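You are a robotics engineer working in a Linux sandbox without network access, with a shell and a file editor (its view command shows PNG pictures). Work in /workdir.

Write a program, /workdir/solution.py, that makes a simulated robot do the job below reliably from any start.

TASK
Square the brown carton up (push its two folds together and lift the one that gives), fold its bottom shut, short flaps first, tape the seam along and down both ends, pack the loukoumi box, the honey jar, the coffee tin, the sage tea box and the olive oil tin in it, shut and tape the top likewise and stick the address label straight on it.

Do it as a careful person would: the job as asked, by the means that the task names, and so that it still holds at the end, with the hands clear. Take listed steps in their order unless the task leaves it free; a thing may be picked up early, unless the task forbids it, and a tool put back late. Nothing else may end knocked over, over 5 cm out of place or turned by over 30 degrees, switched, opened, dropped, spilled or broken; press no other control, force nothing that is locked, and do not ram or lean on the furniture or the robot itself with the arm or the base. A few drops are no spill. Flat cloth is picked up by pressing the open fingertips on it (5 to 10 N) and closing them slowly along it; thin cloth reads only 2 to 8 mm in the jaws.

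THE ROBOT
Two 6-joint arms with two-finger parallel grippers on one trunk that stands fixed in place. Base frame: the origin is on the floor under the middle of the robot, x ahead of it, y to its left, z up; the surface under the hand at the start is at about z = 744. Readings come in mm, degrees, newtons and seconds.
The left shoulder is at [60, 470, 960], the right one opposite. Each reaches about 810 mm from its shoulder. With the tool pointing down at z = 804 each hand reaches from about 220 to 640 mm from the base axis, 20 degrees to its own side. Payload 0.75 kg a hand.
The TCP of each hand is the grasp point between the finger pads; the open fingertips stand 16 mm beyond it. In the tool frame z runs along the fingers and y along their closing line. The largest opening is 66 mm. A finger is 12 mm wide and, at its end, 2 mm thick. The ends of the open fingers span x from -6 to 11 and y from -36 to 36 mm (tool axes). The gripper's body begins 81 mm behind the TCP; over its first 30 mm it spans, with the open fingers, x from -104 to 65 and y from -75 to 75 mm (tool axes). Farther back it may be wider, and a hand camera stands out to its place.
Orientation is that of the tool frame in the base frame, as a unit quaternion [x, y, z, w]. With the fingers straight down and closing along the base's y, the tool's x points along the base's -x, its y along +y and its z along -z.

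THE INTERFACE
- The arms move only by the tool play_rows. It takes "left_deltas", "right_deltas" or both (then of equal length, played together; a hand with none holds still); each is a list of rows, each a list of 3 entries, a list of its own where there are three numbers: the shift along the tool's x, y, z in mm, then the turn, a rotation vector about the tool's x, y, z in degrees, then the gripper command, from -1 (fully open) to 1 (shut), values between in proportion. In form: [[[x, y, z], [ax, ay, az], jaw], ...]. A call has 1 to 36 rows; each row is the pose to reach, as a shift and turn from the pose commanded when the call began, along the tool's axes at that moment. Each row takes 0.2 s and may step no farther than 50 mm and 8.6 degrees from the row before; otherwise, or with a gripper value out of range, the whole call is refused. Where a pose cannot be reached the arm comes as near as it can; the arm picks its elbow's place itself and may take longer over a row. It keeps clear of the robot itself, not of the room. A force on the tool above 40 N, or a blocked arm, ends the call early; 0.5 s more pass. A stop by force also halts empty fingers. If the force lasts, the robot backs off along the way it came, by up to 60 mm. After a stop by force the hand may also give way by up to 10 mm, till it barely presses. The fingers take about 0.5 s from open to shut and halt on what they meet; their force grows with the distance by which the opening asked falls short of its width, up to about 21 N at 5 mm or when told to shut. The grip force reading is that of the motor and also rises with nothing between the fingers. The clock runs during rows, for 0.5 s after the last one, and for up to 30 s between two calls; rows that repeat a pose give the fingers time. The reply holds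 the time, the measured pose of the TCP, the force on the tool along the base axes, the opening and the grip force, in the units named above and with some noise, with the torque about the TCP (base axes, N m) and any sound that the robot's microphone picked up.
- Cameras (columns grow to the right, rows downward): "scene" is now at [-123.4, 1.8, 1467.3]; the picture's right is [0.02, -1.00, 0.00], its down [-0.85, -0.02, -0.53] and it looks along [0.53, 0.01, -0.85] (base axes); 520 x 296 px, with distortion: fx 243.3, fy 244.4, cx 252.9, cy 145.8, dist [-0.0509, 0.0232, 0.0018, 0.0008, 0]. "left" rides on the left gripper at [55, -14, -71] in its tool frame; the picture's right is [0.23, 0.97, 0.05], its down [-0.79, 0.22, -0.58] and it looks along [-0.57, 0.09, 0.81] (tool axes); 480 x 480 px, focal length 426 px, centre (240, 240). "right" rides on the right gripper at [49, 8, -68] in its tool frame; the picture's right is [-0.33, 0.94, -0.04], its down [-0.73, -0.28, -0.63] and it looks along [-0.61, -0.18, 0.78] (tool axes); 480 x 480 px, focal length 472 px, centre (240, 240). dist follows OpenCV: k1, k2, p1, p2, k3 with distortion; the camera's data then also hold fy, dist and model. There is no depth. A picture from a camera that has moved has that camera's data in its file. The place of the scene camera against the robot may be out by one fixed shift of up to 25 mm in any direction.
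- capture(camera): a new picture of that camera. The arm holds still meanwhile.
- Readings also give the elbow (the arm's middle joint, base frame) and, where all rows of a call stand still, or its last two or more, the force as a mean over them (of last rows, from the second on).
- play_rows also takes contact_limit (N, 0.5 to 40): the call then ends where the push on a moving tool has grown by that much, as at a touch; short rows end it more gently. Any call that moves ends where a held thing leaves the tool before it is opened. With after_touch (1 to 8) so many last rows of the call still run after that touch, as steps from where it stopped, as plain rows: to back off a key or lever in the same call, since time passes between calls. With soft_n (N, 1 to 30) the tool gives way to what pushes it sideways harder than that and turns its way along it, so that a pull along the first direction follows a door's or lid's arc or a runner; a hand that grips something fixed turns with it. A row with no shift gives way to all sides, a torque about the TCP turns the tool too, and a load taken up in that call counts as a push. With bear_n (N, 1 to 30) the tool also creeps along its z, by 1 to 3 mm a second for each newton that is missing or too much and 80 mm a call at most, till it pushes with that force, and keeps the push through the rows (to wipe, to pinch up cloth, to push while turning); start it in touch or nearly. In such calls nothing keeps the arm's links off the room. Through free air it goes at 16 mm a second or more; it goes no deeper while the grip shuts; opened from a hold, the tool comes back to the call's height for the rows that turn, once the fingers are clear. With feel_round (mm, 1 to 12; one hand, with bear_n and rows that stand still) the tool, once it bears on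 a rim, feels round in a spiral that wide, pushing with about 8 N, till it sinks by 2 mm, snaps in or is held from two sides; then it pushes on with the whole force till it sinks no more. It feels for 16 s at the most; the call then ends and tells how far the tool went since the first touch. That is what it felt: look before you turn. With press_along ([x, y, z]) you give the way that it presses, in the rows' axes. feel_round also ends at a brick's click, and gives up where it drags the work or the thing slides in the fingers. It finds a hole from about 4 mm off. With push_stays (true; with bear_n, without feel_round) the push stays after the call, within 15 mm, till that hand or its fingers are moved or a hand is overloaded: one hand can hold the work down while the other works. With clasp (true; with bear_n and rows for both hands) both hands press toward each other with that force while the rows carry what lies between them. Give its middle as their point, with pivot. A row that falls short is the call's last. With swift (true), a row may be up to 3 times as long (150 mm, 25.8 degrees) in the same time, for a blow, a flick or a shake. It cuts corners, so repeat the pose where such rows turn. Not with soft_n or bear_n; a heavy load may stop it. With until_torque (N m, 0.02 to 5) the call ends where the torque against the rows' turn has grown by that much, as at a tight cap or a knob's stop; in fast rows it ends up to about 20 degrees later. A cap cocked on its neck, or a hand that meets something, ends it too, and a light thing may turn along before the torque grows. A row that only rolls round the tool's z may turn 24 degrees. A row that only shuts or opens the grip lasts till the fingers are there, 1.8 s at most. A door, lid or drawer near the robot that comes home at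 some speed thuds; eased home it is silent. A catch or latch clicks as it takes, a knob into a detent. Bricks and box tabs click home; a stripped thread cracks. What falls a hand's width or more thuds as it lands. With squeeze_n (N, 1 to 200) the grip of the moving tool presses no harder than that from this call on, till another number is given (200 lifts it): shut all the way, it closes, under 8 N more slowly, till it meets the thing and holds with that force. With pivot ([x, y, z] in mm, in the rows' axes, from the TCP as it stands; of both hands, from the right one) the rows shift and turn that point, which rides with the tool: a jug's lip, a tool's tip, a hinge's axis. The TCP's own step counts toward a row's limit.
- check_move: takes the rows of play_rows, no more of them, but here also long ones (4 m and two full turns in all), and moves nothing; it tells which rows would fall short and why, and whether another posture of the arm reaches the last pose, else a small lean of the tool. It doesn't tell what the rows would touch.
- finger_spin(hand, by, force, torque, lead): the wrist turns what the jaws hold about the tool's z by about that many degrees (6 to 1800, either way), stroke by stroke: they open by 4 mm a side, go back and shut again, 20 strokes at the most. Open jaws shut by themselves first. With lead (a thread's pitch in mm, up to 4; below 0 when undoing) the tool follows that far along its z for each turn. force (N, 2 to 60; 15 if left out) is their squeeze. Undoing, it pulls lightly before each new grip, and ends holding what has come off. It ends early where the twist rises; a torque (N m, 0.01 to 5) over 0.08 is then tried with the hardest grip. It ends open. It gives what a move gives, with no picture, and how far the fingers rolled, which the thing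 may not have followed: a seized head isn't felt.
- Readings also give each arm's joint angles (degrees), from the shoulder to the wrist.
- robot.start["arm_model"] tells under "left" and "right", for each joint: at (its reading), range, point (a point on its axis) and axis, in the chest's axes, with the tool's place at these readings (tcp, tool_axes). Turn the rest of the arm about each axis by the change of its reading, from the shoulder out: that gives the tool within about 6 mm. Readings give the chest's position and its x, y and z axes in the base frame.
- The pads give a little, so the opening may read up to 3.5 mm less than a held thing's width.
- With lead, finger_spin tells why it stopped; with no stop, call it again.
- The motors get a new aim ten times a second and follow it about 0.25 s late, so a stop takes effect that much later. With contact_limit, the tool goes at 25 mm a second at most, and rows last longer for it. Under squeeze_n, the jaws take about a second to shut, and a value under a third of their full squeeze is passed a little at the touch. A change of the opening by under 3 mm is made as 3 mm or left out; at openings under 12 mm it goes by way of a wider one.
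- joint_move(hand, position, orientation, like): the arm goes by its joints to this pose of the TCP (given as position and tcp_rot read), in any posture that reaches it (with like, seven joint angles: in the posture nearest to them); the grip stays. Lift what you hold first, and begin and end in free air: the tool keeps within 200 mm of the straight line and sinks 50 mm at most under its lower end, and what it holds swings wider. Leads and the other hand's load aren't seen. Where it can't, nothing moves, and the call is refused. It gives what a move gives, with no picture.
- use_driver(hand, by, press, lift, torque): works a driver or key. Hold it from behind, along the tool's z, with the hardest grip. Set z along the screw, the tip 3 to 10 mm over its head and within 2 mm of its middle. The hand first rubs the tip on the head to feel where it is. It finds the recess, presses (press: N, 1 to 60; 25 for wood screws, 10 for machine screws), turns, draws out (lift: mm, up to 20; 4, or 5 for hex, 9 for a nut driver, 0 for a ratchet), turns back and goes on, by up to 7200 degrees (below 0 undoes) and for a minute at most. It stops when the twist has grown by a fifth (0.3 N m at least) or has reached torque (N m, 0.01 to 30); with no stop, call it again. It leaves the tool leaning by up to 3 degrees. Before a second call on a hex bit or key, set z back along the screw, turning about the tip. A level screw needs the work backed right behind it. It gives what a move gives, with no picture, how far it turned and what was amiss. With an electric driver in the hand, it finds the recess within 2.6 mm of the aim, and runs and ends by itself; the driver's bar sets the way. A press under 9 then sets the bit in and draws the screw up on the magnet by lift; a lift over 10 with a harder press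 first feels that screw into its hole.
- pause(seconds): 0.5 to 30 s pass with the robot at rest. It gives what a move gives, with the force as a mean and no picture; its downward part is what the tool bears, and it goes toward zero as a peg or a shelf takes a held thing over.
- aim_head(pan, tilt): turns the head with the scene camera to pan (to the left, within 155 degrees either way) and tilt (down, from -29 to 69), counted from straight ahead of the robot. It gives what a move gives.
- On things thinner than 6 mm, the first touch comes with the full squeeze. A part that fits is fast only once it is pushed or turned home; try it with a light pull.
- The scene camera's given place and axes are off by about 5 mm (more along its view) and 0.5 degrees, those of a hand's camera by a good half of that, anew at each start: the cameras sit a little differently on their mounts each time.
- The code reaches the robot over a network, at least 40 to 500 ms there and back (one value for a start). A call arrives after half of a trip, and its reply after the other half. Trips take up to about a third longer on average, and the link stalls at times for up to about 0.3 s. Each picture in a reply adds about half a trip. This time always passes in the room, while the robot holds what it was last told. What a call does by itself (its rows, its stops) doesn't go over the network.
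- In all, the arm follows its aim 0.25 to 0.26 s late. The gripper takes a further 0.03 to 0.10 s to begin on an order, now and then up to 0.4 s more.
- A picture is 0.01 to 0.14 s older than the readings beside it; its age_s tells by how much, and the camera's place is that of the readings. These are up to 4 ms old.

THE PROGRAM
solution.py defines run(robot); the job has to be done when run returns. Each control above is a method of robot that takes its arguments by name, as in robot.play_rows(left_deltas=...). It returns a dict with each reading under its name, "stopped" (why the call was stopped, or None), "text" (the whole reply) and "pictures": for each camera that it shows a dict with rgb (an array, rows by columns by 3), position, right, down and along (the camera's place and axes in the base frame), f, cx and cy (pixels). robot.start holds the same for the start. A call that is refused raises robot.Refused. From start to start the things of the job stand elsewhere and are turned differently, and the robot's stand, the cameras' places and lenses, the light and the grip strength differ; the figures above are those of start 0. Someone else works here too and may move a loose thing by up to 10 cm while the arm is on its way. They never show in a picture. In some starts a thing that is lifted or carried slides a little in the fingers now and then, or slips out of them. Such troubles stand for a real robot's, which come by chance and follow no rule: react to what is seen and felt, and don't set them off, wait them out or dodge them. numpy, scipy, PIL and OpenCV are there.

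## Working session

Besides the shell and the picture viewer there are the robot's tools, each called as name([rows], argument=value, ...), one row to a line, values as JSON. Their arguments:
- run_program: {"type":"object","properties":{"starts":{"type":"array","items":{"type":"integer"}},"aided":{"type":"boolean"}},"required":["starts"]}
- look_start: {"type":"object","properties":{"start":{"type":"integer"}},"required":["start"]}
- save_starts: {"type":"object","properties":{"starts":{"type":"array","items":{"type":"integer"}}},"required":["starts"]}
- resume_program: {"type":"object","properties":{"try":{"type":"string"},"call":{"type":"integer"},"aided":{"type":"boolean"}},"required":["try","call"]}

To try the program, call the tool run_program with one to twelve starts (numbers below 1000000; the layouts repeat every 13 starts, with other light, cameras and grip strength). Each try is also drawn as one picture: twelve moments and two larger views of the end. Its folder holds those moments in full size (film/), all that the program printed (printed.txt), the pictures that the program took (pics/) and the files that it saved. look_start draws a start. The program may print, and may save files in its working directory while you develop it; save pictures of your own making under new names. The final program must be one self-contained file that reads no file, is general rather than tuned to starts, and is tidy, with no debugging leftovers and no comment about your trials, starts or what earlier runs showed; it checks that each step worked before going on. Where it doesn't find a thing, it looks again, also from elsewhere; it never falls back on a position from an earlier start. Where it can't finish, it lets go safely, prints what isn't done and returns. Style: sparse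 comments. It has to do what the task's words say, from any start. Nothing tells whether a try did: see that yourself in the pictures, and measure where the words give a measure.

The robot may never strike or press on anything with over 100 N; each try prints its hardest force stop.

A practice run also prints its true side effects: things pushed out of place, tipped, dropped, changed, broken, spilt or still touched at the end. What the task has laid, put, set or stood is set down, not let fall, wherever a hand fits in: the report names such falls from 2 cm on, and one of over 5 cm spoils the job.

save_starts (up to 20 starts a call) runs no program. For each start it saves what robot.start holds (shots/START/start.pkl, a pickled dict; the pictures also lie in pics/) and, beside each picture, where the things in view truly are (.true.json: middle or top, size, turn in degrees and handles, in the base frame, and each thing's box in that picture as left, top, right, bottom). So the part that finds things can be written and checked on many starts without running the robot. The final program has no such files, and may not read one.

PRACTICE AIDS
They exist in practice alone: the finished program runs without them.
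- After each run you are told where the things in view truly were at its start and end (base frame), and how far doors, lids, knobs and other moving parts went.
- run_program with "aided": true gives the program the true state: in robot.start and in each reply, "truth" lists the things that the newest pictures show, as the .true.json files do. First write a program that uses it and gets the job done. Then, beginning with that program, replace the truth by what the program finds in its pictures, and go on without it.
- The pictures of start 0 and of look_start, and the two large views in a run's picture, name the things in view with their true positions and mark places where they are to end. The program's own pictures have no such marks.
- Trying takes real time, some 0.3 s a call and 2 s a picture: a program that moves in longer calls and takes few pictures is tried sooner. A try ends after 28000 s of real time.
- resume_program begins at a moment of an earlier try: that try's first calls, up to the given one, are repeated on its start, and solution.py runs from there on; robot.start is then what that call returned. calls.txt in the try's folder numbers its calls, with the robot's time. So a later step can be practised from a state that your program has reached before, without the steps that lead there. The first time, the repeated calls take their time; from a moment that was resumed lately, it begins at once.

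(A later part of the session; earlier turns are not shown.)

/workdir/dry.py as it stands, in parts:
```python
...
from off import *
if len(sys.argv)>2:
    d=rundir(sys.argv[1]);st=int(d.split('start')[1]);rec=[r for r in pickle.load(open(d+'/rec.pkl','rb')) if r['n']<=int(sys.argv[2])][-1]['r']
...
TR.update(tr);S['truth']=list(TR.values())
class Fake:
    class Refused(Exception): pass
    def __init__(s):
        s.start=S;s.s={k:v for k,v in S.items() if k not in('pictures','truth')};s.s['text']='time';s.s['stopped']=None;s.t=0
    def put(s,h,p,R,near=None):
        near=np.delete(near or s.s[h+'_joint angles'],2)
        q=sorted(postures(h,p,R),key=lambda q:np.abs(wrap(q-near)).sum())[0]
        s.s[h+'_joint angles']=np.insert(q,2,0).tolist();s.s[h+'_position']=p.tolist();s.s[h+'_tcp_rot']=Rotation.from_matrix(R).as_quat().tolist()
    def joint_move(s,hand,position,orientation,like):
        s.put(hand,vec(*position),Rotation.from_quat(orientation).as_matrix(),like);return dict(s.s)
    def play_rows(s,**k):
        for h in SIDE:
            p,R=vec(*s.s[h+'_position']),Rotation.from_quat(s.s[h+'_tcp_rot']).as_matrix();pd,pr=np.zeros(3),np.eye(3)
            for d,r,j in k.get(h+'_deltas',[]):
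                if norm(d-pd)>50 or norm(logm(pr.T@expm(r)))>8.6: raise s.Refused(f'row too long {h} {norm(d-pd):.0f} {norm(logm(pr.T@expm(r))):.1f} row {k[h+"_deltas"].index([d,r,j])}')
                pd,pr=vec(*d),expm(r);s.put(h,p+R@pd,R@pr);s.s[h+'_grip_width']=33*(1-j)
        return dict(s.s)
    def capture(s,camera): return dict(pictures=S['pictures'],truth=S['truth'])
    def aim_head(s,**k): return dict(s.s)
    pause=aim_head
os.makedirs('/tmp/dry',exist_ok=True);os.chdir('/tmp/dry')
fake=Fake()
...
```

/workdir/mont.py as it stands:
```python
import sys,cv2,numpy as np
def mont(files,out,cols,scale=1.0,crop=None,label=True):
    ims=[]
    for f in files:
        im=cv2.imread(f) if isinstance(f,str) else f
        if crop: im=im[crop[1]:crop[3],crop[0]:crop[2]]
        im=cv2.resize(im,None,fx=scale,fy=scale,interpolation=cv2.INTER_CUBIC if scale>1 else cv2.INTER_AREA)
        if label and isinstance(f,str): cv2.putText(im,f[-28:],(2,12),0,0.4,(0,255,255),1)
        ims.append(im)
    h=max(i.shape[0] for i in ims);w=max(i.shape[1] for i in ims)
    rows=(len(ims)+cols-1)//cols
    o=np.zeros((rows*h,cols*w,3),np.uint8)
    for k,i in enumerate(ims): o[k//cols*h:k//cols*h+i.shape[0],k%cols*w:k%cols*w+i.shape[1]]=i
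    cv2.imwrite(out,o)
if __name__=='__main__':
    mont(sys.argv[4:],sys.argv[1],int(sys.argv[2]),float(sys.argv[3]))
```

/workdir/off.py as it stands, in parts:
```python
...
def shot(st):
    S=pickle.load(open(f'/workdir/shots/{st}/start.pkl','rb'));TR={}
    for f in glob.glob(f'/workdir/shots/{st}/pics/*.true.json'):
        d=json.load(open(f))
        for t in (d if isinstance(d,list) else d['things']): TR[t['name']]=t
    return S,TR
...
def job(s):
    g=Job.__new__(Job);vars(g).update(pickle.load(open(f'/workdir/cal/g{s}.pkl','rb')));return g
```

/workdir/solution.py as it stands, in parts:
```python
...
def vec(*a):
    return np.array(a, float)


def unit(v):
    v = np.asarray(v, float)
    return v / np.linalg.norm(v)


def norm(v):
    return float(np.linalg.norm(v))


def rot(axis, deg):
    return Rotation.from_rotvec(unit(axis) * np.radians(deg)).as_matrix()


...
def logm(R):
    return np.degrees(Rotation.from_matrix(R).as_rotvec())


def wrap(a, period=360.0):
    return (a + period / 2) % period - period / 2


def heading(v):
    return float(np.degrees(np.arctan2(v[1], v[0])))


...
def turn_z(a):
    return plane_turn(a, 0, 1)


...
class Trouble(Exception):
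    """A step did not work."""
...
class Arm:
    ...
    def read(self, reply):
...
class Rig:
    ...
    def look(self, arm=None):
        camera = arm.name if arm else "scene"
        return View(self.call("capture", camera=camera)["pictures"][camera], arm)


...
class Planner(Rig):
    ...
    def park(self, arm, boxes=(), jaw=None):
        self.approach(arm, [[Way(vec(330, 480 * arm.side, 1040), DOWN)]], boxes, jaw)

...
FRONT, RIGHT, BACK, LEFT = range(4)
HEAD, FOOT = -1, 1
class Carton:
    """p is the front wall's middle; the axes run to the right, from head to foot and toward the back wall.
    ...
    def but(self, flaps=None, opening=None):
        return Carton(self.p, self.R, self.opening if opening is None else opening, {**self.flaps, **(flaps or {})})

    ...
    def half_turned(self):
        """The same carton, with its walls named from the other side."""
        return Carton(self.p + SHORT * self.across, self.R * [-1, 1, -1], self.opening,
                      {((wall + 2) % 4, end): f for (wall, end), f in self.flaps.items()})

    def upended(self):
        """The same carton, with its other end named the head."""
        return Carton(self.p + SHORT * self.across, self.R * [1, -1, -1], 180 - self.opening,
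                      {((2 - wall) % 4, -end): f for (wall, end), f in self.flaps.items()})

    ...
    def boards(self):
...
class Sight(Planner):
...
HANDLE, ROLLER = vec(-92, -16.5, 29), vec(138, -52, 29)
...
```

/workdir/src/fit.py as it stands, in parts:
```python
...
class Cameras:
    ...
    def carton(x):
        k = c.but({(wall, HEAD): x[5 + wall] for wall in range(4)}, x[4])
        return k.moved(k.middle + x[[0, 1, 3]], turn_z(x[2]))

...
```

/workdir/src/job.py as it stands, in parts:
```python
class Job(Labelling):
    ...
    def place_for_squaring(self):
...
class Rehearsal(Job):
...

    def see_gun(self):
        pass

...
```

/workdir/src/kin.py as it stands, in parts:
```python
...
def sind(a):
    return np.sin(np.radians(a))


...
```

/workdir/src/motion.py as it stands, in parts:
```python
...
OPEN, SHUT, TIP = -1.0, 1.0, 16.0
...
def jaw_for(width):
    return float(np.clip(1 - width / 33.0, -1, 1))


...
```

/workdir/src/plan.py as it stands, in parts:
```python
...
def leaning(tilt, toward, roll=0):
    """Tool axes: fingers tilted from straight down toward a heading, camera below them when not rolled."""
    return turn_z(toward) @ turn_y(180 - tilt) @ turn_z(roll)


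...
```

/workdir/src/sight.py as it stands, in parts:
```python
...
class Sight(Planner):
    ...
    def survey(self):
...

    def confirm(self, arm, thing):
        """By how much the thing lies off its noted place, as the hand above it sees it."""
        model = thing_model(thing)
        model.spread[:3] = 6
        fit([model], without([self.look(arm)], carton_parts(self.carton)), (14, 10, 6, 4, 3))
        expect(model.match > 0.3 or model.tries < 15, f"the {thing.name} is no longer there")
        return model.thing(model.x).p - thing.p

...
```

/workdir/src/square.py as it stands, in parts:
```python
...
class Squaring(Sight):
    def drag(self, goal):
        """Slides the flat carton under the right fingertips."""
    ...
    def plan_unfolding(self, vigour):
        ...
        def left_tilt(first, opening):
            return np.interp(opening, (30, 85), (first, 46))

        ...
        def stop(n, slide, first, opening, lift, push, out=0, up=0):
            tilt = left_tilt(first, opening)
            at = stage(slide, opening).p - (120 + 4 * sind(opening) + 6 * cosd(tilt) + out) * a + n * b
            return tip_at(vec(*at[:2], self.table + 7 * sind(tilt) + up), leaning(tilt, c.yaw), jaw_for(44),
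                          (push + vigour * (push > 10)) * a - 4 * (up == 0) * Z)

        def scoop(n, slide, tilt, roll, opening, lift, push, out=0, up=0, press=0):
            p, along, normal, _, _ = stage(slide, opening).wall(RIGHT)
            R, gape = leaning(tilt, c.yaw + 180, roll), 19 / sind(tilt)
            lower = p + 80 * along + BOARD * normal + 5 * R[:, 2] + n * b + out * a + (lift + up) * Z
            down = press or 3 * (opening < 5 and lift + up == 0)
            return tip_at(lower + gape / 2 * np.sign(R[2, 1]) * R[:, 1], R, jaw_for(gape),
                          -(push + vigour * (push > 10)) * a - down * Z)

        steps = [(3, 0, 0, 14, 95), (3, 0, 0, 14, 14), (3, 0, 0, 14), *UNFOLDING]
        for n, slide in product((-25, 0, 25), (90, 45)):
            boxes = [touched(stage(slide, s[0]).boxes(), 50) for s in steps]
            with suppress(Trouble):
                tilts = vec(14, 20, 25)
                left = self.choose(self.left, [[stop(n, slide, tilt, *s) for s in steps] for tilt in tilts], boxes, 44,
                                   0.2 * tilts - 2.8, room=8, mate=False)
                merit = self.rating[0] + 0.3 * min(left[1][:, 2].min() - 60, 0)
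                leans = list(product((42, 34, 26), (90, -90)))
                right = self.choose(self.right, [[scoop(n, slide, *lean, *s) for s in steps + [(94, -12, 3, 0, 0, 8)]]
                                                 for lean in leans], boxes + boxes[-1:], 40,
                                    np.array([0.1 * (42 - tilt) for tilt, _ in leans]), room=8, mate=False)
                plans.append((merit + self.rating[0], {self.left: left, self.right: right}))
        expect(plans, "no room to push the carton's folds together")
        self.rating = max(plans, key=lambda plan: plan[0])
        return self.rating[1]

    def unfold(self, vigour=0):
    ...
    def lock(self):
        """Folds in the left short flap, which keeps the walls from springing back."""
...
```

```bash
cd /workdir && cp src/dev.py old/dev_v2.py && cat > src/dev.py <<'E'


import pickle, json, os, time, traceback, glob
np.set_printoptions(precision=1, suppress=True, linewidth=190)
LOG = open("log.txt", "w")
REC, VIEWS, TRUTH, STATES, SEEN = [], [], {}, {}, []
DEV = dict(n=0, moved=0, off=None, t0=time.time())
DRY = os.getcwd().startswith("/tmp/dry")
def log(*a): print(*a, file=LOG, flush=True)
def ff(a): return " ".join("%.0f" % k for k in np.atleast_1d(a)).replace("-0", "0")
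_call, _look, _check = Rig.call, Sight.look, Rig.check
def dev_call(self, name, **kw):
    DEV["n"] += 1
    r = _call(self, name, **kw)
    for t in r.get("truth", []) if name == "capture" else []:
        TRUTH[t["name"]] = dict(t, n=DEV["n"])
    if name != "capture":
        DEV["moved"] = DEV["n"]
        REC.append(dict(n=DEV["n"], f=name, kw=kw, r={k: v for k, v in r.items() if k not in ("truth", "text")}))
        if r.get("stopped") or r.get("heard"): log(DEV["n"], "  !!", r.get("stopped") or "", r.get("heard") or "")
    return r
def dev_check(self, reply, arms):
    for a in arms:
        log(DEV["n"], a.name[0], "p", a.p.round(), "e", a.p - a.aim.p, logm(a.R @ a.aim.R.T), "q", a.q.round(), "F", a.force.round(), "w", a.width)
        REC[-1][a.name] = dict(q=a.q, true_q=a.true_q, aim_q=a.aim_q, sent=a.sent, p=a.p, R=a.R, aim=(a.aim.p, a.aim.R, a.aim.push), trail=a.trail)
    _check(self, reply, arms)
def fresh(): return {k: t for k, t in TRUTH.items() if t["n"] >= DEV["moved"]}
def dev_look(self, arm=None):
    v = _look(self, arm)
    v.n, v.truth = DEV["n"], fresh()
    VIEWS.append(dict(vars(v), tones=None, maps={}))
    log(DEV["n"], "pic", arm.name if arm else "scene")
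    return v
Rig.call, Sight.look, Rig.check = dev_call, dev_look, dev_check
NAMES = dict(front=FRONT, right=RIGHT, back=BACK, left=LEFT)
def true_carton(guess, truth=None):
    pts, flaps, opening = {}, {}, None
    for k, t in (truth or fresh()).items():
        w = k.split()
        if w[1:2] != ["carton"] or w[-1] == "inside": continue
        key = FRONT if len(w) == 2 else NAMES[w[2]] if w[3] == "wall" else (NAMES[w[2]], HEAD if w[3] == "bottom" else FOOT)
        pts[key] = mine(t["centre"])
        if isinstance(key, tuple): flaps[key] = t["now"]
        elif key: opening = 180 - t["now"] if key == BACK else t["now"]
    if len(pts) < 3 or opening is None: return None
    B = Carton(np.zeros(3), np.eye(3), opening).but(flaps).boards()
    m, w = np.array([B[k].p for k in pts]), np.array(list(pts.values()))
    R = Rotation.align_vectors(w - w.mean(0), m - m.mean(0))[0].as_matrix()
    c = Carton(w.mean(0) - R @ m.mean(0), R, opening, {k: flaps.get(k, np.nan) for k in guess.flaps})
    return max([c, c.half_turned(), c.upended(), c.upended().half_turned()], key=lambda k: np.trace(k.R.T @ guess.R))
def mine(p):
    return vec(*p) if DEV["off"] is None else DEV["off"][0] @ p + DEV["off"][1]
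def tell(c):
    if c is None: return "-"
    return f"({ff(c.middle)}) y{c.yaw:.0f} t{np.degrees(np.arccos(min(1, abs(c.R[2]).max()))):.0f} o{c.opening:.0f} H[{ff([c.flaps[w,HEAD] for w in range(4)])}]"
def diff(c, t):
    if t is None: return ""
    return f"({ff(c.middle - t.middle)}) y{c.yaw - t.yaw:.1f} o{c.opening - t.opening:.0f} H[{ff([c.flaps[w,HEAD] - t.flaps[w,HEAD] for w in range(4)])}]"
_fit = fit
def fit(models, *a, **k):
    _fit(models, *a, **k); DEV["match"] = DEV.get("match", []) + ["%.2f/%d" % (models[0].match, models[0].tries)]
def state(g): return pickle.dumps(({k: v for k, v in vars(g).items() if k != "robot"}, DEV["off"]))
def real(g): return not isinstance(g, Rehearsal)
def wrapped(cls, name, after=None, keep=False):
    old = getattr(cls, name)
    def new(g, *a, **k):
        if not real(g): return old(g, *a, **k)
        n = DEV["n"]
        if keep:
            STATES.setdefault(n, state(g)); log(f"== {n} {name} {' '.join(x if isinstance(x, str) else ff(x) for x in a if isinstance(x, (str, int, float, np.ndarray)))} {time.time() - DEV['t0']:.0f}s")
        else: SEEN.append((name, n, state(g))); DEV["match"] = []
        r = None
        try:
            r = old(g, *a, **k); return r
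        except Trouble as e:
            log(DEV["n"], "  TROUBLE", name, e); raise
        finally:
            if after: after(g, r, *a)
    setattr(cls, name, new)
def ms(): m = DEV["match"]; return " ".join(m[:1] + m[1:][-1:])
def after_survey(g, r):
    k = [k for k in g.things if k in TRUTH]
    if len(k) > 2:
        m, w = np.array([TRUTH[n]["centre"] for n in k]), np.array([g.things[n].p for n in k])
        R = turn_z(logm(Rotation.align_vectors((w - w.mean(0)) * [1, 1, 0], (m - m.mean(0)) * [1, 1, 0])[0].as_matrix())[2])
        DEV["off"] = R, w.mean(0) - R @ m.mean(0); log("   found", len(k), "off", ff((w - m).mean(0)), "worst", ff(np.abs(w - m @ R.T - DEV["off"][1]).max(0)), "C", diff(g.carton, true_carton(g.carton, TRUTH)))
def after_carton(g, r, *a): log("   C", DEV["n"], tell(g.carton), ms(), "err", diff(g.carton, true_carton(g.carton)))
def after_thing(g, r, name):
    t = fresh().get(name); log("   T", DEV["n"], name, r and ff(r.p), ms(), t and r and "err " + ff(r.p - mine(t["centre"])) + " tilt %s" % t["tilt"])
def after_confirm(g, r, arm, th):
    t = fresh().get(th.name); log("   conf", DEV["n"], r is not None and ff(r), ms(), t and "true " + ff(mine(t["centre"]) - th.p))
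def true_roller(g):
    t = fresh().get(GUN)
    if not t: return None
    R = g.right; c, h = R.R.T @ (mine(t['centre']) - R.p), R.R.T @ (mine(t['handles'][0]) - R.p)
    u = unit((c - h) * [1, 0, 1]); G = np.column_stack([u, Y, np.cross(u, Y)])
    return h - G @ vec(-96, -16.5, 29) + G @ ROLLER
def after_gun(g, r):
    t = true_roller(g); log("   G", DEV["n"], ff(g.gun[0] + g.gun[1] @ ROLLER), ms(), t is not None and "true " + ff(t))
def spy(g):
    if DRY or not TRUTH or not SPY: return
    g.look(); k = true_carton(g.carton); s = tell(k); t = fresh().get(GUN)
    if g.gun and k and t:
        cc, h = mine(t['centre']), mine(t['handles'][0]); a, n = k.R[:, 0], k.R[:, 2]
        r = rot(n, -18.3) @ unit(cc - h) * 236.5 + h - k.middle - 64.5 * Z; u = rot(n, -10) @ unit(cc - h)
        s += ' roller s %.0f z %.0f o %.0f lean %.0f' % (r @ a, r[2], r @ n, np.degrees(np.arctan2(-u @ a, -u[2])))
    elif k: s += " tips " + " | ".join(ff((a.tip - k.middle) @ k.R) for a in g.arms)
    log("   spy", DEV["n"], s, "F", ff(g.left.force), "|", ff(g.right.force))
def inside(g, *a):
    c = true_carton(g.carton) or g.carton
    log("   in", *[f"{k[:3]}({ff(((mine(t['centre']) - c.middle) @ c.R)[[0, 2]])}) y{wrap(t['yaw'] - c.yaw, 180):.0f} t{t['tilt']:.0f} z{t['foot_top_z'][0] - g.table:.0f}" for k, t in fresh().items() if k in GOODS and norm(t["centre"] - c.middle) < 150])
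Job.spy, SPY = spy, True
if DRY:
    expect = lambda h, w: h or w.startswith(("missed", "the ")) or (_ for _ in ()).throw(Trouble(w))
    for k in ("see_carton", "see_thing", "see_gun", "confirm"): setattr(Sight, k, getattr(Rehearsal, k))
    Sight.survey = lambda g: (vars(g).update(pickle.load(open(f"/workdir/cal/g{os.environ['ST']}.pkl", "rb"))), [g.park(a) for a in g.arms])
else:
    for k, f in dict(see_carton=after_carton, see_thing=after_thing, confirm=after_confirm, see_gun=after_gun).items(): wrapped(Sight, k, f)
for k, f in dict(survey=after_survey, drag=None, unfold=None, lock=None, stand_up=None, lay_over=None, slide=None, pack=inside, bring_near=None, make_room=inside, crease_short_flaps=None,
                 fold_long_flaps=None, lay_strip=None, take_label=None, lay_label=None, seek=None).items(): wrapped(Job, k, f, True)
_choose, _travel = Planner.choose, Planner.travel
def dev_choose(self, arm, options, *a, **k):
    w, q = _choose(self, arm, options, *a, **k); z = w[-1].R[:, 2]
    if real(self): DEV[tuple(q[0])] = ("   chose", arm.name[0], options.index(w), "of", len(options), "score %.1f gap %.1f" % self.rating, "tilt %.0f toward %.0f" % (np.degrees(np.arccos(min(1, -z[2]))), heading(z)), q[-1].round())
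    return w, q
def dev_travel(self, arm, goal, *a, **k):
    if tuple(goal) in DEV: log(*DEV.pop(tuple(goal)))
    _travel(self, arm, goal, *a, **k)
Planner.choose, Planner.travel = dev_choose, dev_travel
import sys, types
for _k in (Arm, Way, Box, Carton, Thing, Cameras):
    _k.__module__ = "off"; setattr(sys.modules.setdefault("off", types.ModuleType("off")), _k.__name__, _k)
def restore(robot, run, call):
    d = glob.glob(f"/workdir/runs/{run}")[0]; g = Job.__new__(Job)
    STATES.update({k: v for k, v in pickle.load(open(d + "/states.pkl", "rb")).items() if k <= call})
    v, DEV["off"] = pickle.loads(STATES[call]); vars(g).update(v, robot=robot); DEV["n"] = DEV["moved"] = call
    for a in g.arms:
        if DRY: robot.put(a.name, *a.sent, np.insert(a.q, 2, 0).tolist())
        else: a.read(robot.start)
    TRUTH["x"] = dict(n=-1)
    return g
def run(robot):
    try:
        g = main(robot)
        STATES[DEV["n"]] = state(g); log(f"== {DEV['n']} end {time.time() - DEV['t0']:.0f}s")
    except Exception:
        e = traceback.format_exc().split("\n"); log("FAIL " + " > ".join(l.split(" in ")[-1] for l in e if l.startswith("  File")), e[-2])
    for k, v in dict(rec=REC, views=VIEWS, states=STATES, seen=SEEN).items(): pickle.dump(v, open(k + ".pkl", "wb"))
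E
python3 - <<'E'
s=open('/workdir/src/job.py').read()
s=s.replace('''    def see_gun(self):''','''    def confirm(self, arm, thing):
        return np.zeros(3)

    def see_gun(self):''')
open('/workdir/src/job.py','w').write(s)
s=open('/workdir/dry.py').read()
a=s.index('if len(sys.argv)>2:');b=s.index('class Fake')
s=s[:a]+s[b:s.index("os.makedirs('/tmp/dry',exist_ok=True);os.chdir")]+'''for st in sys.argv[1:]:
    S=shot(int(st))[0];S['truth']=[];os.environ['ST']=st
    os.makedirs('/tmp/dry'+st,exist_ok=True);os.chdir('/tmp/dry'+st)
    G={'__name__':'sol'};exec(compile(open('/workdir/solution.py').read(),'/workdir/solution.py','exec'),G);G['run'](Fake())
    print(st,open('log.txt').read().strip().split(chr(10))[-1],flush=True)
'''
open('/workdir/dry.py','w').write(s)
E
cat > e1.py <<'E'
def main(robot):
    g=Job(robot);g.survey();k=g.place_for_squaring();log('goal',tell(k))
    if norm(k.p-g.carton.p)>10: g.drag(k)
    g.unfold();g.lock()
    return g
E
./mk e1.py && python3 dry.py 0 5
```

```text
0 == 20 end 6s
5 == 21 end 2s
```

run_program(starts=[4,5], aided=true)

```text
start 4: the program ran to its end; ended at 179 s after 79 calls; force stops 0; side effects: gift carton back is still touched; gift carton right is still touched; picture: runs/069_start4/film.png
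truly, at the start (base frame, mm): brown carton middle [390.0, -136.0, 732.0], turned -97.0 degrees; loukoumi box middle [420.0, 97.0, 747.0], turned -3.0 degrees; brown carton inside top [346.0, -131.0, 814.0], turned -97.0 degrees; honey jar middle [545.0, 193.0, 764.0], turned -148.0 degrees; coffee tin middle [626.0, 147.0, 769.0], turned 13.0 degrees; sage tea box middle [335.0, 221.0, 766.0], turned -85.0 degrees; olive oil tin middle [404.0, 190.0, 769.0], turned 115.0 degrees; address label middle [553.0, 41.0, 806.0], turned -103.0 degrees; brown carton left bottom flap middle [308.0, -86.0, 739.0], turned to 0.0 degrees (shut 90.0, open 0.0); brown carton front bottom flap middle [299.0, -126.0, 732.0], turned to 0.0 degrees (shut 90.0, open 0.0); brown carton left wall middle [395.0, -96.0, 739.0], turned to 2.0 degrees (shut 90.0, open 0.0); label feeder middle [578.0, 36.0, 768.0], turned -103.0 degrees; brown carton back bottom flap middle [281.0, -284.0, 742.0], turned to 0.0 degrees (shut 90.0, open 0.0); brown carton left top flap middle [482.0, -107.0, 739.0], turned to 0.0 degrees (shut 90.0, open 0.0); brown carton back wall middle [372.0, -295.0, 742.0], turned to 178.0 degrees (shut 90.0, open 0.0); brown carton front top flap middle [481.0, -147.0, 732.0], turned to 0.0 degrees (shut 90.0, open 0.0)
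truly, at the end (base frame, mm): loukoumi box middle [420.0, 97.0, 747.0], turned -3.0 degrees; brown carton inside top [354.0, -114.0, 862.0], turned -97.0 degrees; honey jar middle [545.0, 193.0, 764.0], turned -148.0 degrees; coffee tin middle [626.0, 147.0, 769.0], turned 13.0 degrees; sage tea box middle [335.0, 221.0, 766.0], turned -85.0 degrees; olive oil tin middle [404.0, 190.0, 769.0], turned 115.0 degrees; address label middle [553.0, 41.0, 806.0], turned -103.0 degrees; brown carton back wall middle [379.0, -292.0, 879.0], turned to 178.0 degrees (shut 90.0, open 0.0); brown carton back bottom flap middle [288.0, -282.0, 879.0], turned to 0.0 degrees (shut 90.0, open 0.0); brown carton left wall middle [398.0, -121.0, 777.0], turned to 2.0 degrees (shut 90.0, open 0.0); brown carton left bottom flap middle [312.0, -111.0, 777.0], turned to 0.3 degrees (shut 90.0, open 0.0); brown carton front bottom flap middle [303.0, -149.0, 791.0], turned to -0.0 degrees (shut 90.0, open 0.0); brown carton back top flap middle [470.0, -303.0, 879.0], turned to 0.0 degrees (shut 90.0, open 0.0); brown carton left top flap middle [485.0, -131.0, 777.0], turned to 0.0 degrees (shut 90.0, open 0.0); label feeder middle [578.0, 36.0, 768.0], turned -103.0 degrees; red tape gun middle [400.0, -601.0, 759.0], turned 10.0 degrees
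truly, parts that move: brown carton left bottom flap turns from 90 (shut) to 0 (open) degrees: 0 at the start, 0 to 0.3 on the way, 0.3 at the end; brown carton front bottom flap turns from 90 (shut) to 0 (open) degrees: 0 at the start, 0 to 0 on the way, -0 at the end; brown carton left wall turns from 90 (shut) to 0 (open) degrees: 2 at the start, 2 to 2.1 on the way, 2 at the end; brown carton back bottom flap turns from 90 (shut) to 0 (open) degrees: 0 at the start, 0 to 0 on the way, 0 at the end; brown carton left top flap turns from 90 (shut) to 0 (open) degrees: 0 at the start, 0 to 0 on the way, 0 at the end; brown carton back wall turns from 90 (shut) to 0 (open) degrees: 178 at the start, 178 to 178 on the way, 178 at the end; brown carton front top flap turns from 90 (shut) to 0 (open) degrees: 0 at the start, 0 to 0 on the way, -0 at the end; brown carton back top flap turns from 90 (shut) to 0 (open) degrees: 0 at the start, 0 to 0 on the way, 0 at the end

start 5: the program ran to its end; ended at 198 s after 84 calls; force stops 0; side effects: gift carton back is still touched; gift carton right is still touched; picture: runs/069_start5/film.png
truly, at the start (base frame, mm): brown carton middle [494.0, -184.0, 741.0], turned -95.0 degrees; loukoumi box middle [431.0, 92.0, 755.0], turned 173.0 degrees; brown carton inside top [450.0, -179.0, 823.0], turned -95.0 degrees; honey jar middle [307.0, 100.0, 772.0], turned -133.0 degrees; coffee tin middle [357.0, 285.0, 777.0], turned 4.0 degrees; sage tea box middle [567.0, 227.0, 773.0], turned -168.0 degrees; olive oil tin middle [439.0, 173.0, 777.0], turned -158.0 degrees; address label middle [575.0, 116.0, 815.0], turned -103.0 degrees; brown carton left bottom flap middle [411.0, -135.0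, 748.0], turned to 0.0 degrees (shut 90.0, open 0.0); brown carton front bottom flap middle [403.0, -175.0, 741.0], turned to 0.0 degrees (shut 90.0, open 0.0); brown carton left wall middle [498.0, -144.0, 748.0], turned to 2.0 degrees (shut 90.0, open 0.0); brown carton back bottom flap middle [388.0, -334.0, 751.0], turned to 0.0 degrees (shut 90.0, open 0.0); brown carton back wall middle [479.0, -343.0, 751.0], turned to 178.0 degrees (shut 90.0, open 0.0); brown carton left top flap middle [585.0, -152.0, 748.0], turned to 0.0 degrees (shut 90.0, open 0.0); brown carton front top flap middle [585.0, -192.0, 741.0], turned to 0.0 degrees (shut 90.0, open 0.0); brown carton back top flap middle [570.0, -351.0, 751.0], turned to 0.0 degrees (shut 90.0, open 0.0)
truly, at the end (base frame, mm): loukoumi box middle [431.0, 92.0, 755.0], turned 173.0 degrees; brown carton inside top [370.0, -92.0, 871.0], turned -88.0 degrees; honey jar middle [307.0, 100.0, 772.0], turned -133.0 degrees; coffee tin middle [357.0, 285.0, 777.0], turned 4.0 degrees; sage tea box middle [567.0, 227.0, 773.0], turned -168.0 degrees; olive oil tin middle [439.0, 173.0, 777.0], turned -158.0 degrees; address label middle [575.0, 116.0, 815.0], turned -103.0 degrees; brown carton back wall middle [420.0, -266.0, 887.0], turned to 178.0 degrees (shut 90.0, open 0.0); brown carton left wall middle [415.0, -93.0, 786.0], turned to 2.0 degrees (shut 90.0, open 0.0); brown carton back bottom flap middle [329.0, -268.0, 888.0], turned to 0.0 degrees (shut 90.0, open 0.0); brown carton back top flap middle [511.0, -263.0, 887.0], turned to 0.0 degrees (shut 90.0, open 0.0); brown carton left top flap middle [502.0, -91.0, 786.0], turned to 0.0 degrees (shut 90.0, open 0.0); brown carton left bottom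 flap middle [328.0, -96.0, 786.0], turned to 0.0 degrees (shut 90.0, open 0.0); brown carton front top flap middle [507.0, -129.0, 800.0], turned to 0.0 degrees (shut 90.0, open 0.0); brown carton front bottom flap middle [325.0, -134.0, 800.0], turned to 0.0 degrees (shut 90.0, open 0.0); label feeder middle [600.0, 110.0, 777.0], turned -103.0 degrees
truly, parts that move: brown carton left bottom flap turns from 90 (shut) to 0 (open) degrees: 0 at the start, 0 to 0 on the way, 0 at the end; brown carton front bottom flap turns from 90 (shut) to 0 (open) degrees: 0 at the start, 0 to 0 on the way, 0 at the end; brown carton left wall turns from 90 (shut) to 0 (open) degrees: 2 at the start, 2 to 2.1 on the way, 2 at the end; brown carton back bottom flap turns from 90 (shut) to 0 (open) degrees: 0 at the start, 0 to 0 on the way, 0 at the end; brown carton back wall turns from 90 (shut) to 0 (open) degrees: 178 at the start, 178 to 178 on the way, 178 at the end; brown carton left top flap turns from 90 (shut) to 0 (open) degrees: 0 at the start, 0 to 0 on the way, 0 at the end; brown carton front top flap turns from 90 (shut) to 0 (open) degrees: 0 at the start, 0 to 0 on the way, 0 at the end; brown carton back top flap turns from 90 (shut) to 0 (open) degrees: 0 at the start, 0 to 0 on the way, 0 at the end
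```

```bash
cd /workdir && ./lg 69:4 | sed -n '/unfold/,$p' | grep -v pic | cut -c1-150; ./lc 69:5; ./lg 13 | sed -n 14,40p | cut -c1-140; python3 sheet.py 69:4 s 62 75 5 0.6
```

```text
== 61 unfold 107s
 chose l 0 of 3 score -4.8 gap 5.1 tilt 46 toward -96 [51 58 69 64 35 -95]
62 l p [382 12 846] e [-3.4 -1.4 1.5] [-0.5 0.1 -0.1] q [51 41 70 14 59 -54] F [-8 11 1] w 43.9
 chose r 0 of 6 score -1.9 gap 14.4 tilt 42 toward 84 [2 -0 135 55 54 -30]
63 r p [336 -418 853] e [-0.1 0.7 -0.4] [-0.2 0.4 0.2] q [-17 9 137 49 59 -51] F [2 -1 4] w 43.9
64 l p [383 14 762] e [-1.7 0.6 -1.4] [-0 0.3 -0 ] q [51 49 72 15 50 -57] F [1 -2 4] w 43.9
64 r p [339 -421 773] e [2.8 -1.5 0 ] [-0.1 -0.1 -0.3] q [-17 25 137 60 49 -69] F [-5 1 5] w 28.1
65 l p [392 8 750] e [8.8 9.3 0.1] [1 0.5 1.9] q [51 53 67 14 52 -54] F [-11 18 13] w 43.2
65 r p [337 -407 757] e [-0.4 -1.7 -1.5] [-0.2 -0.2 0.3] q [-15 28 137 65 47 -73] F [3 -3 -2] w 28.1
 spy 66 (386 -211 740) y-96 t0 o2 H[0 nan 0 0] tips -215 -18 -5 | 189 -27 5 F -11 18 13 | 3 -3 -2
67 l p [375 -11 750] e [-8.7 -10.6 -0.1] [-0.6 0.2 -0.2] q [53 53 67 15 50 -55] F [0 10 2] w 43.9
67 r p [335 -394 787] e [-2.9 8.1 3.1] [0.9 0.4 0.7] q [-13 22 138 62 50 -66] F [4 -9 -7] w 29.0
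 spy 68 (386 -218 762) y-97 t6 o2 H[0 nan 0 0] tips -202 -36 -5 | 171 -30 -6 F 0 10 2 | 4 -9 -7
69 !! stopped in row 12 (right hand): the held thing left the tool; the commanded pose is now the measured one 
70 l p [374 -11 750] e [-9.6 -10.4 -0.1] [-0.7 -0.2 -1.1] q [53 53 68 16 49 -56] F [11 -11 -3] w 43.9
71 r p [335 -383 825] e [-4.7 7.5 0.9] [0.7 0.9 1 ] q [-10 14 139 57 53 -56] F [3 -1 -8] w 28.1
72 l p [375 -17 751] e [-7.4 -6.3 1.4] [0.2 0.1 -0.9] q [52 53 68 20 47 -59] F [7 -9 -5] w 43.9
72 r p [338 -382 851] e [-2.4 4.6 1 ] [0.3 0.5 0.8] q [-10 9 138 54 55 -50] F [-0 -0 -8] w 28.1
 spy 73 (387 -218 797) y-97 t16 o2 H[0 nan 0 0] tips -203 -36 -4 | 163 -29 -5 F 7 -9 -5 | 0 0 -8
74 l p [395 -68 749] e [20.1 12.9 0.8] [0.4 -0.3 1.4] q [49 58 70 65 35 -98] F [-9 25 17] w 44.6
74 r p [358 -357 904] e [11.4 -28.4 1.7] [-1.3 -2 -3.6] q [-3 -1 135 52 54 -34] F [-4 -29 24] w 28.7
 spy 75 (400 -250 841) y-96 t31 o2 H[0 nan 0 0] tips -198 -24 -1 | 112 -29 -8 F -9 25 17 | -4 -29 24
76 l p [377 -60 841] e [0.3 -1.1 1.6] [-0 -0.2 -0.1] q [49 44 77 58 39 -90] F [10 -10 -6] w 43.9
79 TROUBLE see_carton the carton is not as expected
 C 79 (386 -204 816) y-96 t0 o92 H[0 0 0 0] 0.11/239 0.10/351 err (-6 17 -21) y-0.3 o90 H[0 nan 0 0]
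79 TROUBLE unfold the carton is not as expected
FAIL run > main > new > unfold > new > see_carton > expect <run_path>.Trouble: the carton is not as expected
== 0 survey 0s
 found 7 off 1 -4 0 worst 0 1 3 C (-1 0 -1) y-0.2 o-0 H[0 0 0 0]
goal (417 -197 745) y-92 t0 o2 H[0 0 0 0]
== 61 drag 108s
 C 66 (423 -197 745) y-90 t0 o2 H[4 1 -1 2] 0.96/288 err (-1 0 -1) y-0.2 o-0 H[nan nan -1 nan]
== 66 unfold 120s
 spy 71 (424 -197 746) y-90 t0 o2 H[0 nan 0 0] tips -215 7 -5 | 187 -3 3 F -9 14 15 | 6 -2 -6
 spy 73 (423 -201 768) y-90 t6 o2 H[0 nan 0 0] tips -203 -5 -5 | 169 -3 -6 F 4 3 3 | 6 -10 -6
74 !! stopped in row 13 (right hand): the held thing left the tool; the commanded pose is now the measured one 
 spy 78 (422 -204 805) y-90 t17 o2 H[0 nan 0 0] tips -204 -5 -2 | 159 -2 -7 F 9 -10 -4 | 1 -1 -8
 spy 80 (431 -243 848) y-89 t31 o2 H[0 nan 0 0] tips -199 7 0 | 111 3 -9 F -8 18 17 | -1 -25 20
84 TROUBLE see_carton the carton is not as expected
 C 84 (423 -197 822) y-90 t0 o92 H[0 0 0 0] 0.03/227 0.06/260 err (4 6 -21) y-1.9 o90 H[0 nan 0 0]
84 TROUBLE unfold the carton is not as expected
FAIL run > main > new > unfold > new > see_carton > expect <run_path>.Trouble: the carton is not as expected
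12 r p [510 -486 768] e [1 -0.1 2.5] [0 -0.3 -0.1] q [-15 46 85 35 69 -45] F [-9 2 4] w 0.0
13 r p [505 -471 766] e [0.6 -3.1 1.2] [-0 -0 -0.6] q [-14 45 88 36 67 -44] F [11 -5 -6] w 0.0
14 l p [402 -60 766] e [9.9 2.5 4.7] [-1 -0.6 1.1] q [54 61 48 9 57 -25] F [16 -18 -7] w 0.0
14 r p [500 -467 766] e [-1.2 -7.9 1.3] [0.4 0.3 -1.3] q [-14 44 89 37 67 -44] F [9 -8 -1] w 0.0
15 pic scene [carton [452, -175, 749] y-74 t1] bbf=0 bw=178 fbf=-0 ftf=0 [in [410, -188, 831] y-74] lbf=0 ltf=0 lw=2 [gun [618, -587, 773] y
16 l p [401 -59 766] e [9.2 3 4.5] [-1 -0.6 1.1] q [54 61 48 9 57 -25] F [14 -16 -6] w 0.0
16 r p [499 -467 788] e [-2 -9.6 0.7] [0.7 0.4 -1.4] q [-14 41 90 36 69 -43] F [11 -7 -7] w 0.0
17 pic scene [carton [451, -175, 755] y-74 t3] bbf=0 bw=178 fbf=-0 ftf=0 [in [409, -183, 837] y-74] lbf=0 ltf=0 lw=2 [gun [618, -587, 773] y
18 l p [416 -60 769] e [22.8 8.6 7.5] [-0.9 -0.7 2.4] q [53 63 43 8 60 -24] F [-17 35 4] w 0.0
18 r p [496 -468 789] e [-0.5 -25.3 2.4] [0.3 0.1 -2.8] q [-14 40 91 37 67 -42] F [9 -16 -3] w 0.0
19 pic scene [carton [461, -176, 750] y-76 t2] bbf=0 bw=168 fbf=-0 ftf=0 [in [419, -189, 831] y-76] lbf=0 ltf=0 lw=12 rbf=-0
20 pic right [carton [461, -176, 749] y-76 t2] bbf=0 bw=168 fbf=-0 ftf=0 [in [419, -189, 831] y-76] lbf=0 ltf=0 lw=12 rbf=-0 rw=12
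21 l p [399 -59 762] e [7 3 0.5] [-0.4 -0.1 0.7] q [55 61 48 9 58 -25] F [10 -10 -8] w 0.0
21 r p [490 -428 874] e [-1.2 -6.5 0.6] [0.3 0 -0.8] q [-9 29 93 36 74 -34] F [1 -4 -6] w 0.0
22 pic scene [carton [450, -175, 749] y-73 t1] bbf=0 bw=140 fbf=0 [in [407, -186, 831] y-73] lbf=0 ltf=0 lw=40 rbf=-0 rw=40
23 l p [397 -60 762] e [5.1 1.9 0.6] [-0.4 -0 0.5] q [55 61 48 9 58 -25] F [9 -10 -7] w 0.0
23 r p [479 -383 907] e [0.5 -5.5 1.5] [0.3 0 -0.9] q [-3 23 95 37 74 -28] F [14 -5 -1] w 0.0
24 pic scene [carton [450, -177, 748] y-73 t1] bbf=0 btf=0 bw=117 fbf=0 lbf=0 ltf=0 lw=63 rbf=-0 rw=63
25 l p [417 -47 764] e [25 14.8 2.4] [-0.4 -0.3 2.2] q [53 61 48 9 58 -26] F [13 -5 -6] w 0.0
25 r p [478 -373 920] e [14 -46.9 0 ] [-1.1 -1.1 -5.3] q [-2 19 98 37 70 -23] F [14 -19 -1] w 0.0
26 pic scene [carton [463, -168, 754] y-78 t3] bbf=0 btf=0 bw=119 fbf=0 lbf=0 ltf=0 lw=61 rbf=-0 rw=61
27 !! ['stops so far: 1', 'stopped in row 4 (right hand): the arm was blocked; the commanded pose is now the measured one']
27 l p [420 -44 764] e [28.6 18 2.3] [-0.2 -0.5 1.9] q [52 61 48 9 58 -26] F [-2 3 -1] w 0.0
27 r p [479 -373 919] e [25.7 -87.3 0.9] [-1.7 -1.6 -6.8] q [-2 19 99 37 68 -22] F [-1 -1 -1] w 0.0
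Traceback (most recent call last):
4
```

View /workdir/v/a.png

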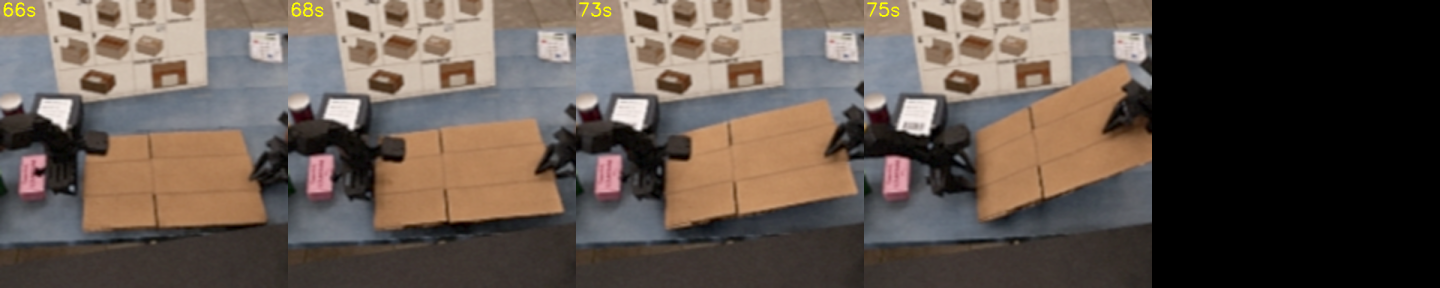

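```bash
cd /workdir && python3 - <<'E'
s=open('src/square.py').read()
s=s.replace("(30, 85)","(50, 88)")
s=s.replace("self.table + 7 * sind(tilt) + up)","self.table + 1 + 7 * sind(tilt) + up)").replace("* a - 4 * (up == 0) * Z)","* (a - 0.2 * Z * (push > 5)))")
s=s.replace('''            R, gape = leaning(tilt, c.yaw + 180, roll), 19 / sind(tilt)
''','''            R = leaning(tilt, c.yaw + 180, roll)
''').replace("5 * R[:, 2] + n * b","6 * R[:, 2] + n * b").replace('''            down = press or 3 * (opening < 5 and lift + up == 0)
''','').replace('''lower + gape / 2 * np.sign(R[2, 1]) * R[:, 1], R, jaw_for(gape),
                          -(push + vigour * (push > 10)) * a - down * Z)''','''lower + 33 * np.sign(R[2, 1]) * R[:, 1], R, OPEN, -(push + vigour * (push > 10)) * a - press * Z)''')
s=s.replace("product((42, 34, 26), (90, -90))","product([18], (90, -90))").replace(''', 40,
                                    np.array([0.1 * (42 - tilt) for tilt, _ in leans]), room''',', 66, room')
open('src/square.py','w').write(s)
E
cat > e2.py <<'E'
def main(robot):
    g=restore(robot,'069_start4',61)
    g.unfold();g.lock()
    return g
E
./mk e2.py && python3 dry.py 4
```

```text
4 == 73 end 1s
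```

resume_program(try="069_start4", call=61, aided=true)

```text
start 4: the program ran to its end; ended at 169 s after 10 calls; force stops 1, the hardest at 40 N; side effects: gift carton right is still touched; picture: runs/070_start4/film.png
truly, at the start (base frame, mm): brown carton middle [390.0, -136.0, 732.0], turned -97.0 degrees; loukoumi box middle [420.0, 97.0, 747.0], turned -3.0 degrees; brown carton inside top [346.0, -131.0, 814.0], turned -97.0 degrees; honey jar middle [545.0, 193.0, 764.0], turned -148.0 degrees; coffee tin middle [626.0, 147.0, 769.0], turned 13.0 degrees; sage tea box middle [335.0, 221.0, 766.0], turned -85.0 degrees; olive oil tin middle [404.0, 190.0, 769.0], turned 115.0 degrees; address label middle [553.0, 41.0, 806.0], turned -103.0 degrees; brown carton left bottom flap middle [308.0, -86.0, 739.0], turned to 0.0 degrees (shut 90.0, open 0.0); brown carton front bottom flap middle [299.0, -126.0, 732.0], turned to 0.0 degrees (shut 90.0, open 0.0); brown carton left wall middle [395.0, -96.0, 739.0], turned to 2.0 degrees (shut 90.0, open 0.0); label feeder middle [578.0, 36.0, 768.0], turned -103.0 degrees; brown carton back bottom flap middle [281.0, -284.0, 742.0], turned to 0.0 degrees (shut 90.0, open 0.0); brown carton left top flap middle [482.0, -107.0, 739.0], turned to 0.0 degrees (shut 90.0, open 0.0); brown carton back wall middle [372.0, -295.0, 742.0], turned to 178.0 degrees (shut 90.0, open 0.0); brown carton front top flap middle [481.0, -147.0, 732.0], turned to 0.0 degrees (shut 90.0, open 0.0)
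truly, at the end (base frame, mm): loukoumi box middle [420.0, 97.0, 747.0], turned -3.0 degrees; brown carton inside top [377.0, -88.0, 852.0], turned -99.0 degrees; honey jar middle [545.0, 193.0, 764.0], turned -148.0 degrees; coffee tin middle [626.0, 147.0, 769.0], turned 13.0 degrees; sage tea box middle [335.0, 221.0, 766.0], turned -85.0 degrees; olive oil tin middle [404.0, 190.0, 769.0], turned 115.0 degrees; address label middle [553.0, 41.0, 806.0], turned -103.0 degrees; brown carton right wall middle [386.0, -308.0, 853.0], turned to 2.1 degrees (shut 90.0, open 0.0); brown carton left wall middle [423.0, -86.0, 768.0], turned to 2.1 degrees (shut 90.0, open 0.0); brown carton left bottom flap middle [336.0, -72.0, 768.0], turned to 0.3 degrees (shut 90.0, open 0.0); brown carton back wall middle [392.0, -268.0, 845.0], turned to 177.9 degrees (shut 90.0, open 0.0); brown carton back bottom flap middle [302.0, -253.0, 845.0], turned to -0.0 degrees (shut 90.0, open 0.0); brown carton right top flap middle [472.0, -322.0, 853.0], turned to -0.0 degrees (shut 90.0, open 0.0); brown carton front bottom flap middle [326.0, -110.0, 776.0], turned to 0.1 degrees (shut 90.0, open 0.0); brown carton left top flap middle [509.0, -101.0, 768.0], turned to 0.0 degrees (shut 90.0, open 0.0); brown carton back top flap middle [482.0, -283.0, 845.0], turned to 0.0 degrees (shut 90.0, open 0.0)
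truly, parts that move: brown carton left bottom flap turns from 90 (shut) to 0 (open) degrees: 0 at the start, 0 to 0.3 on the way, 0.3 at the end; brown carton front bottom flap turns from 90 (shut) to 0 (open) degrees: 0 at the start, 0 to 0.1 on the way, 0.1 at the end; brown carton left wall turns from 90 (shut) to 0 (open) degrees: 2 at the start, 2 to 2.1 on the way, 2.1 at the end; brown carton back bottom flap turns from 90 (shut) to 0 (open) degrees: 0 at the start, 0 to 0 on the way, -0 at the end; brown carton left top flap turns from 90 (shut) to 0 (open) degrees: 0 at the start, 0 to 0 on the way, 0 at the end; brown carton back wall turns from 90 (shut) to 0 (open) degrees: 178 at the start, 177.9 to 178 on the way, 177.9 at the end; brown carton front top flap turns from 90 (shut) to 0 (open) degrees: 0 at the start, 0 to 0 on the way, -0 at the end; brown carton back top flap turns from 90 (shut) to 0 (open) degrees: 0 at the start, 0 to 0 on the way, 0 at the end
```

```bash
cd /workdir && ./lg | grep -v pic | cut -c1-130
```

```text
== 61 unfold 80s
 chose l 0 of 3 score -4.9 gap 5.0 tilt 46 toward -96 [51 58 69 64 35 -94]
62 l p [381 11 847] e [-3.6 -1.6 1.4] [-0.4 0.2 -0.2] q [51 41 70 14 60 -54] F [-8 10 1] w 43.9
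 chose r 0 of 2 score -1.5 gap 27.4 tilt 18 toward 84 [20 -1 126 21 49 14]
63 r p [340 -395 856] e [0.4 -0.5 0.6] [0.1 0.1 0 ] q [3 1 135 24 46 -13] F [1 -0 5] w 43.9
64 l p [383 13 763] e [-1.6 -0.1 -1.7] [-0.1 0.2 -0.3] q [51 49 72 15 50 -57] F [1 -1 4] w 43.9
64 r p [339 -393 774] e [-0.3 0.8 -1 ] [-0.2 -0.1 0.1] q [4 16 138 38 30 -29] F [2 -0 4] w 66.0
65 l p [387 -1 752] e [3.7 -0 1.2] [-0.1 -0.2 0.4] q [52 53 67 14 51 -55] F [-9 12 3] w 43.9
65 r p [343 -381 761] e [2 -1.3 0.5] [-0 -0.1 -0.5] q [6 19 137 41 27 -30] F [-5 -2 4] w 66.0
 spy 66 (386 -211 740) y-96 t0 o2 H[0 nan 0 0] tips -205 -22 -3 | 169 -24 6 F -9 12 3 | -5 -2 4
67 l p [386 -3 751] e [2.5 -2.6 0.5] [-0.2 0 1.4] q [52 53 67 14 51 -54] F [5 9 -0] w 44.2
67 r p [342 -377 787] e [0.7 0.4 1 ] [-0 0.2 -0 ] q [7 14 137 35 32 -22] F [-4 -12 -7] w 66.0
 spy 68 (388 -209 753) y-97 t4 o2 H[0 nan 0 0] tips -201 -27 -4 | 169 -25 8 F 5 9 0 | -4 -12 -7
69 l p [391 6 751] e [7 4.7 -0.2] [0.4 0.1 1.5] q [51 53 68 14 51 -54] F [8 -4 -7] w 44.2
69 r p [348 -358 852] e [3.8 -9 0 ] [-0.3 -0.2 -0.9] q [11 3 133 24 42 -5] F [-1 -10 -6] w 66.0
 spy 70 (393 -194 785) y-97 t13 o2 H[0 nan 0 0] tips -201 -27 -4 | 170 -24 12 F 8 -4 -7 | -1 -10 -6
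71 !! stopped in row 13 (left hand): the force on the tool passed its limit at 40 N (the readings are from after the stop); the co
71 l p [412 2 750] e [37.3 83 0.6] [22.3 -2.7 1.8] q [47 52 71 27 43 -67] F [0 -2 -0] w 43.6
71 r p [355 -342 901] e [6.1 -38.8 -2.9] [-0.4 -1.1 -1.6] q [14 -3 128 20 50 5] F [1 -0 4] w 66.0
71 TROUBLE unfold the arm was stopped: stopped in row 13 (left hand): the force on the tool passed its limit at 40 N (the readings
FAIL run > main > new > unfold > move_both > play > dev_check > check <run_path>.Trouble: the arm was stopped: stopped in row 13 (
```

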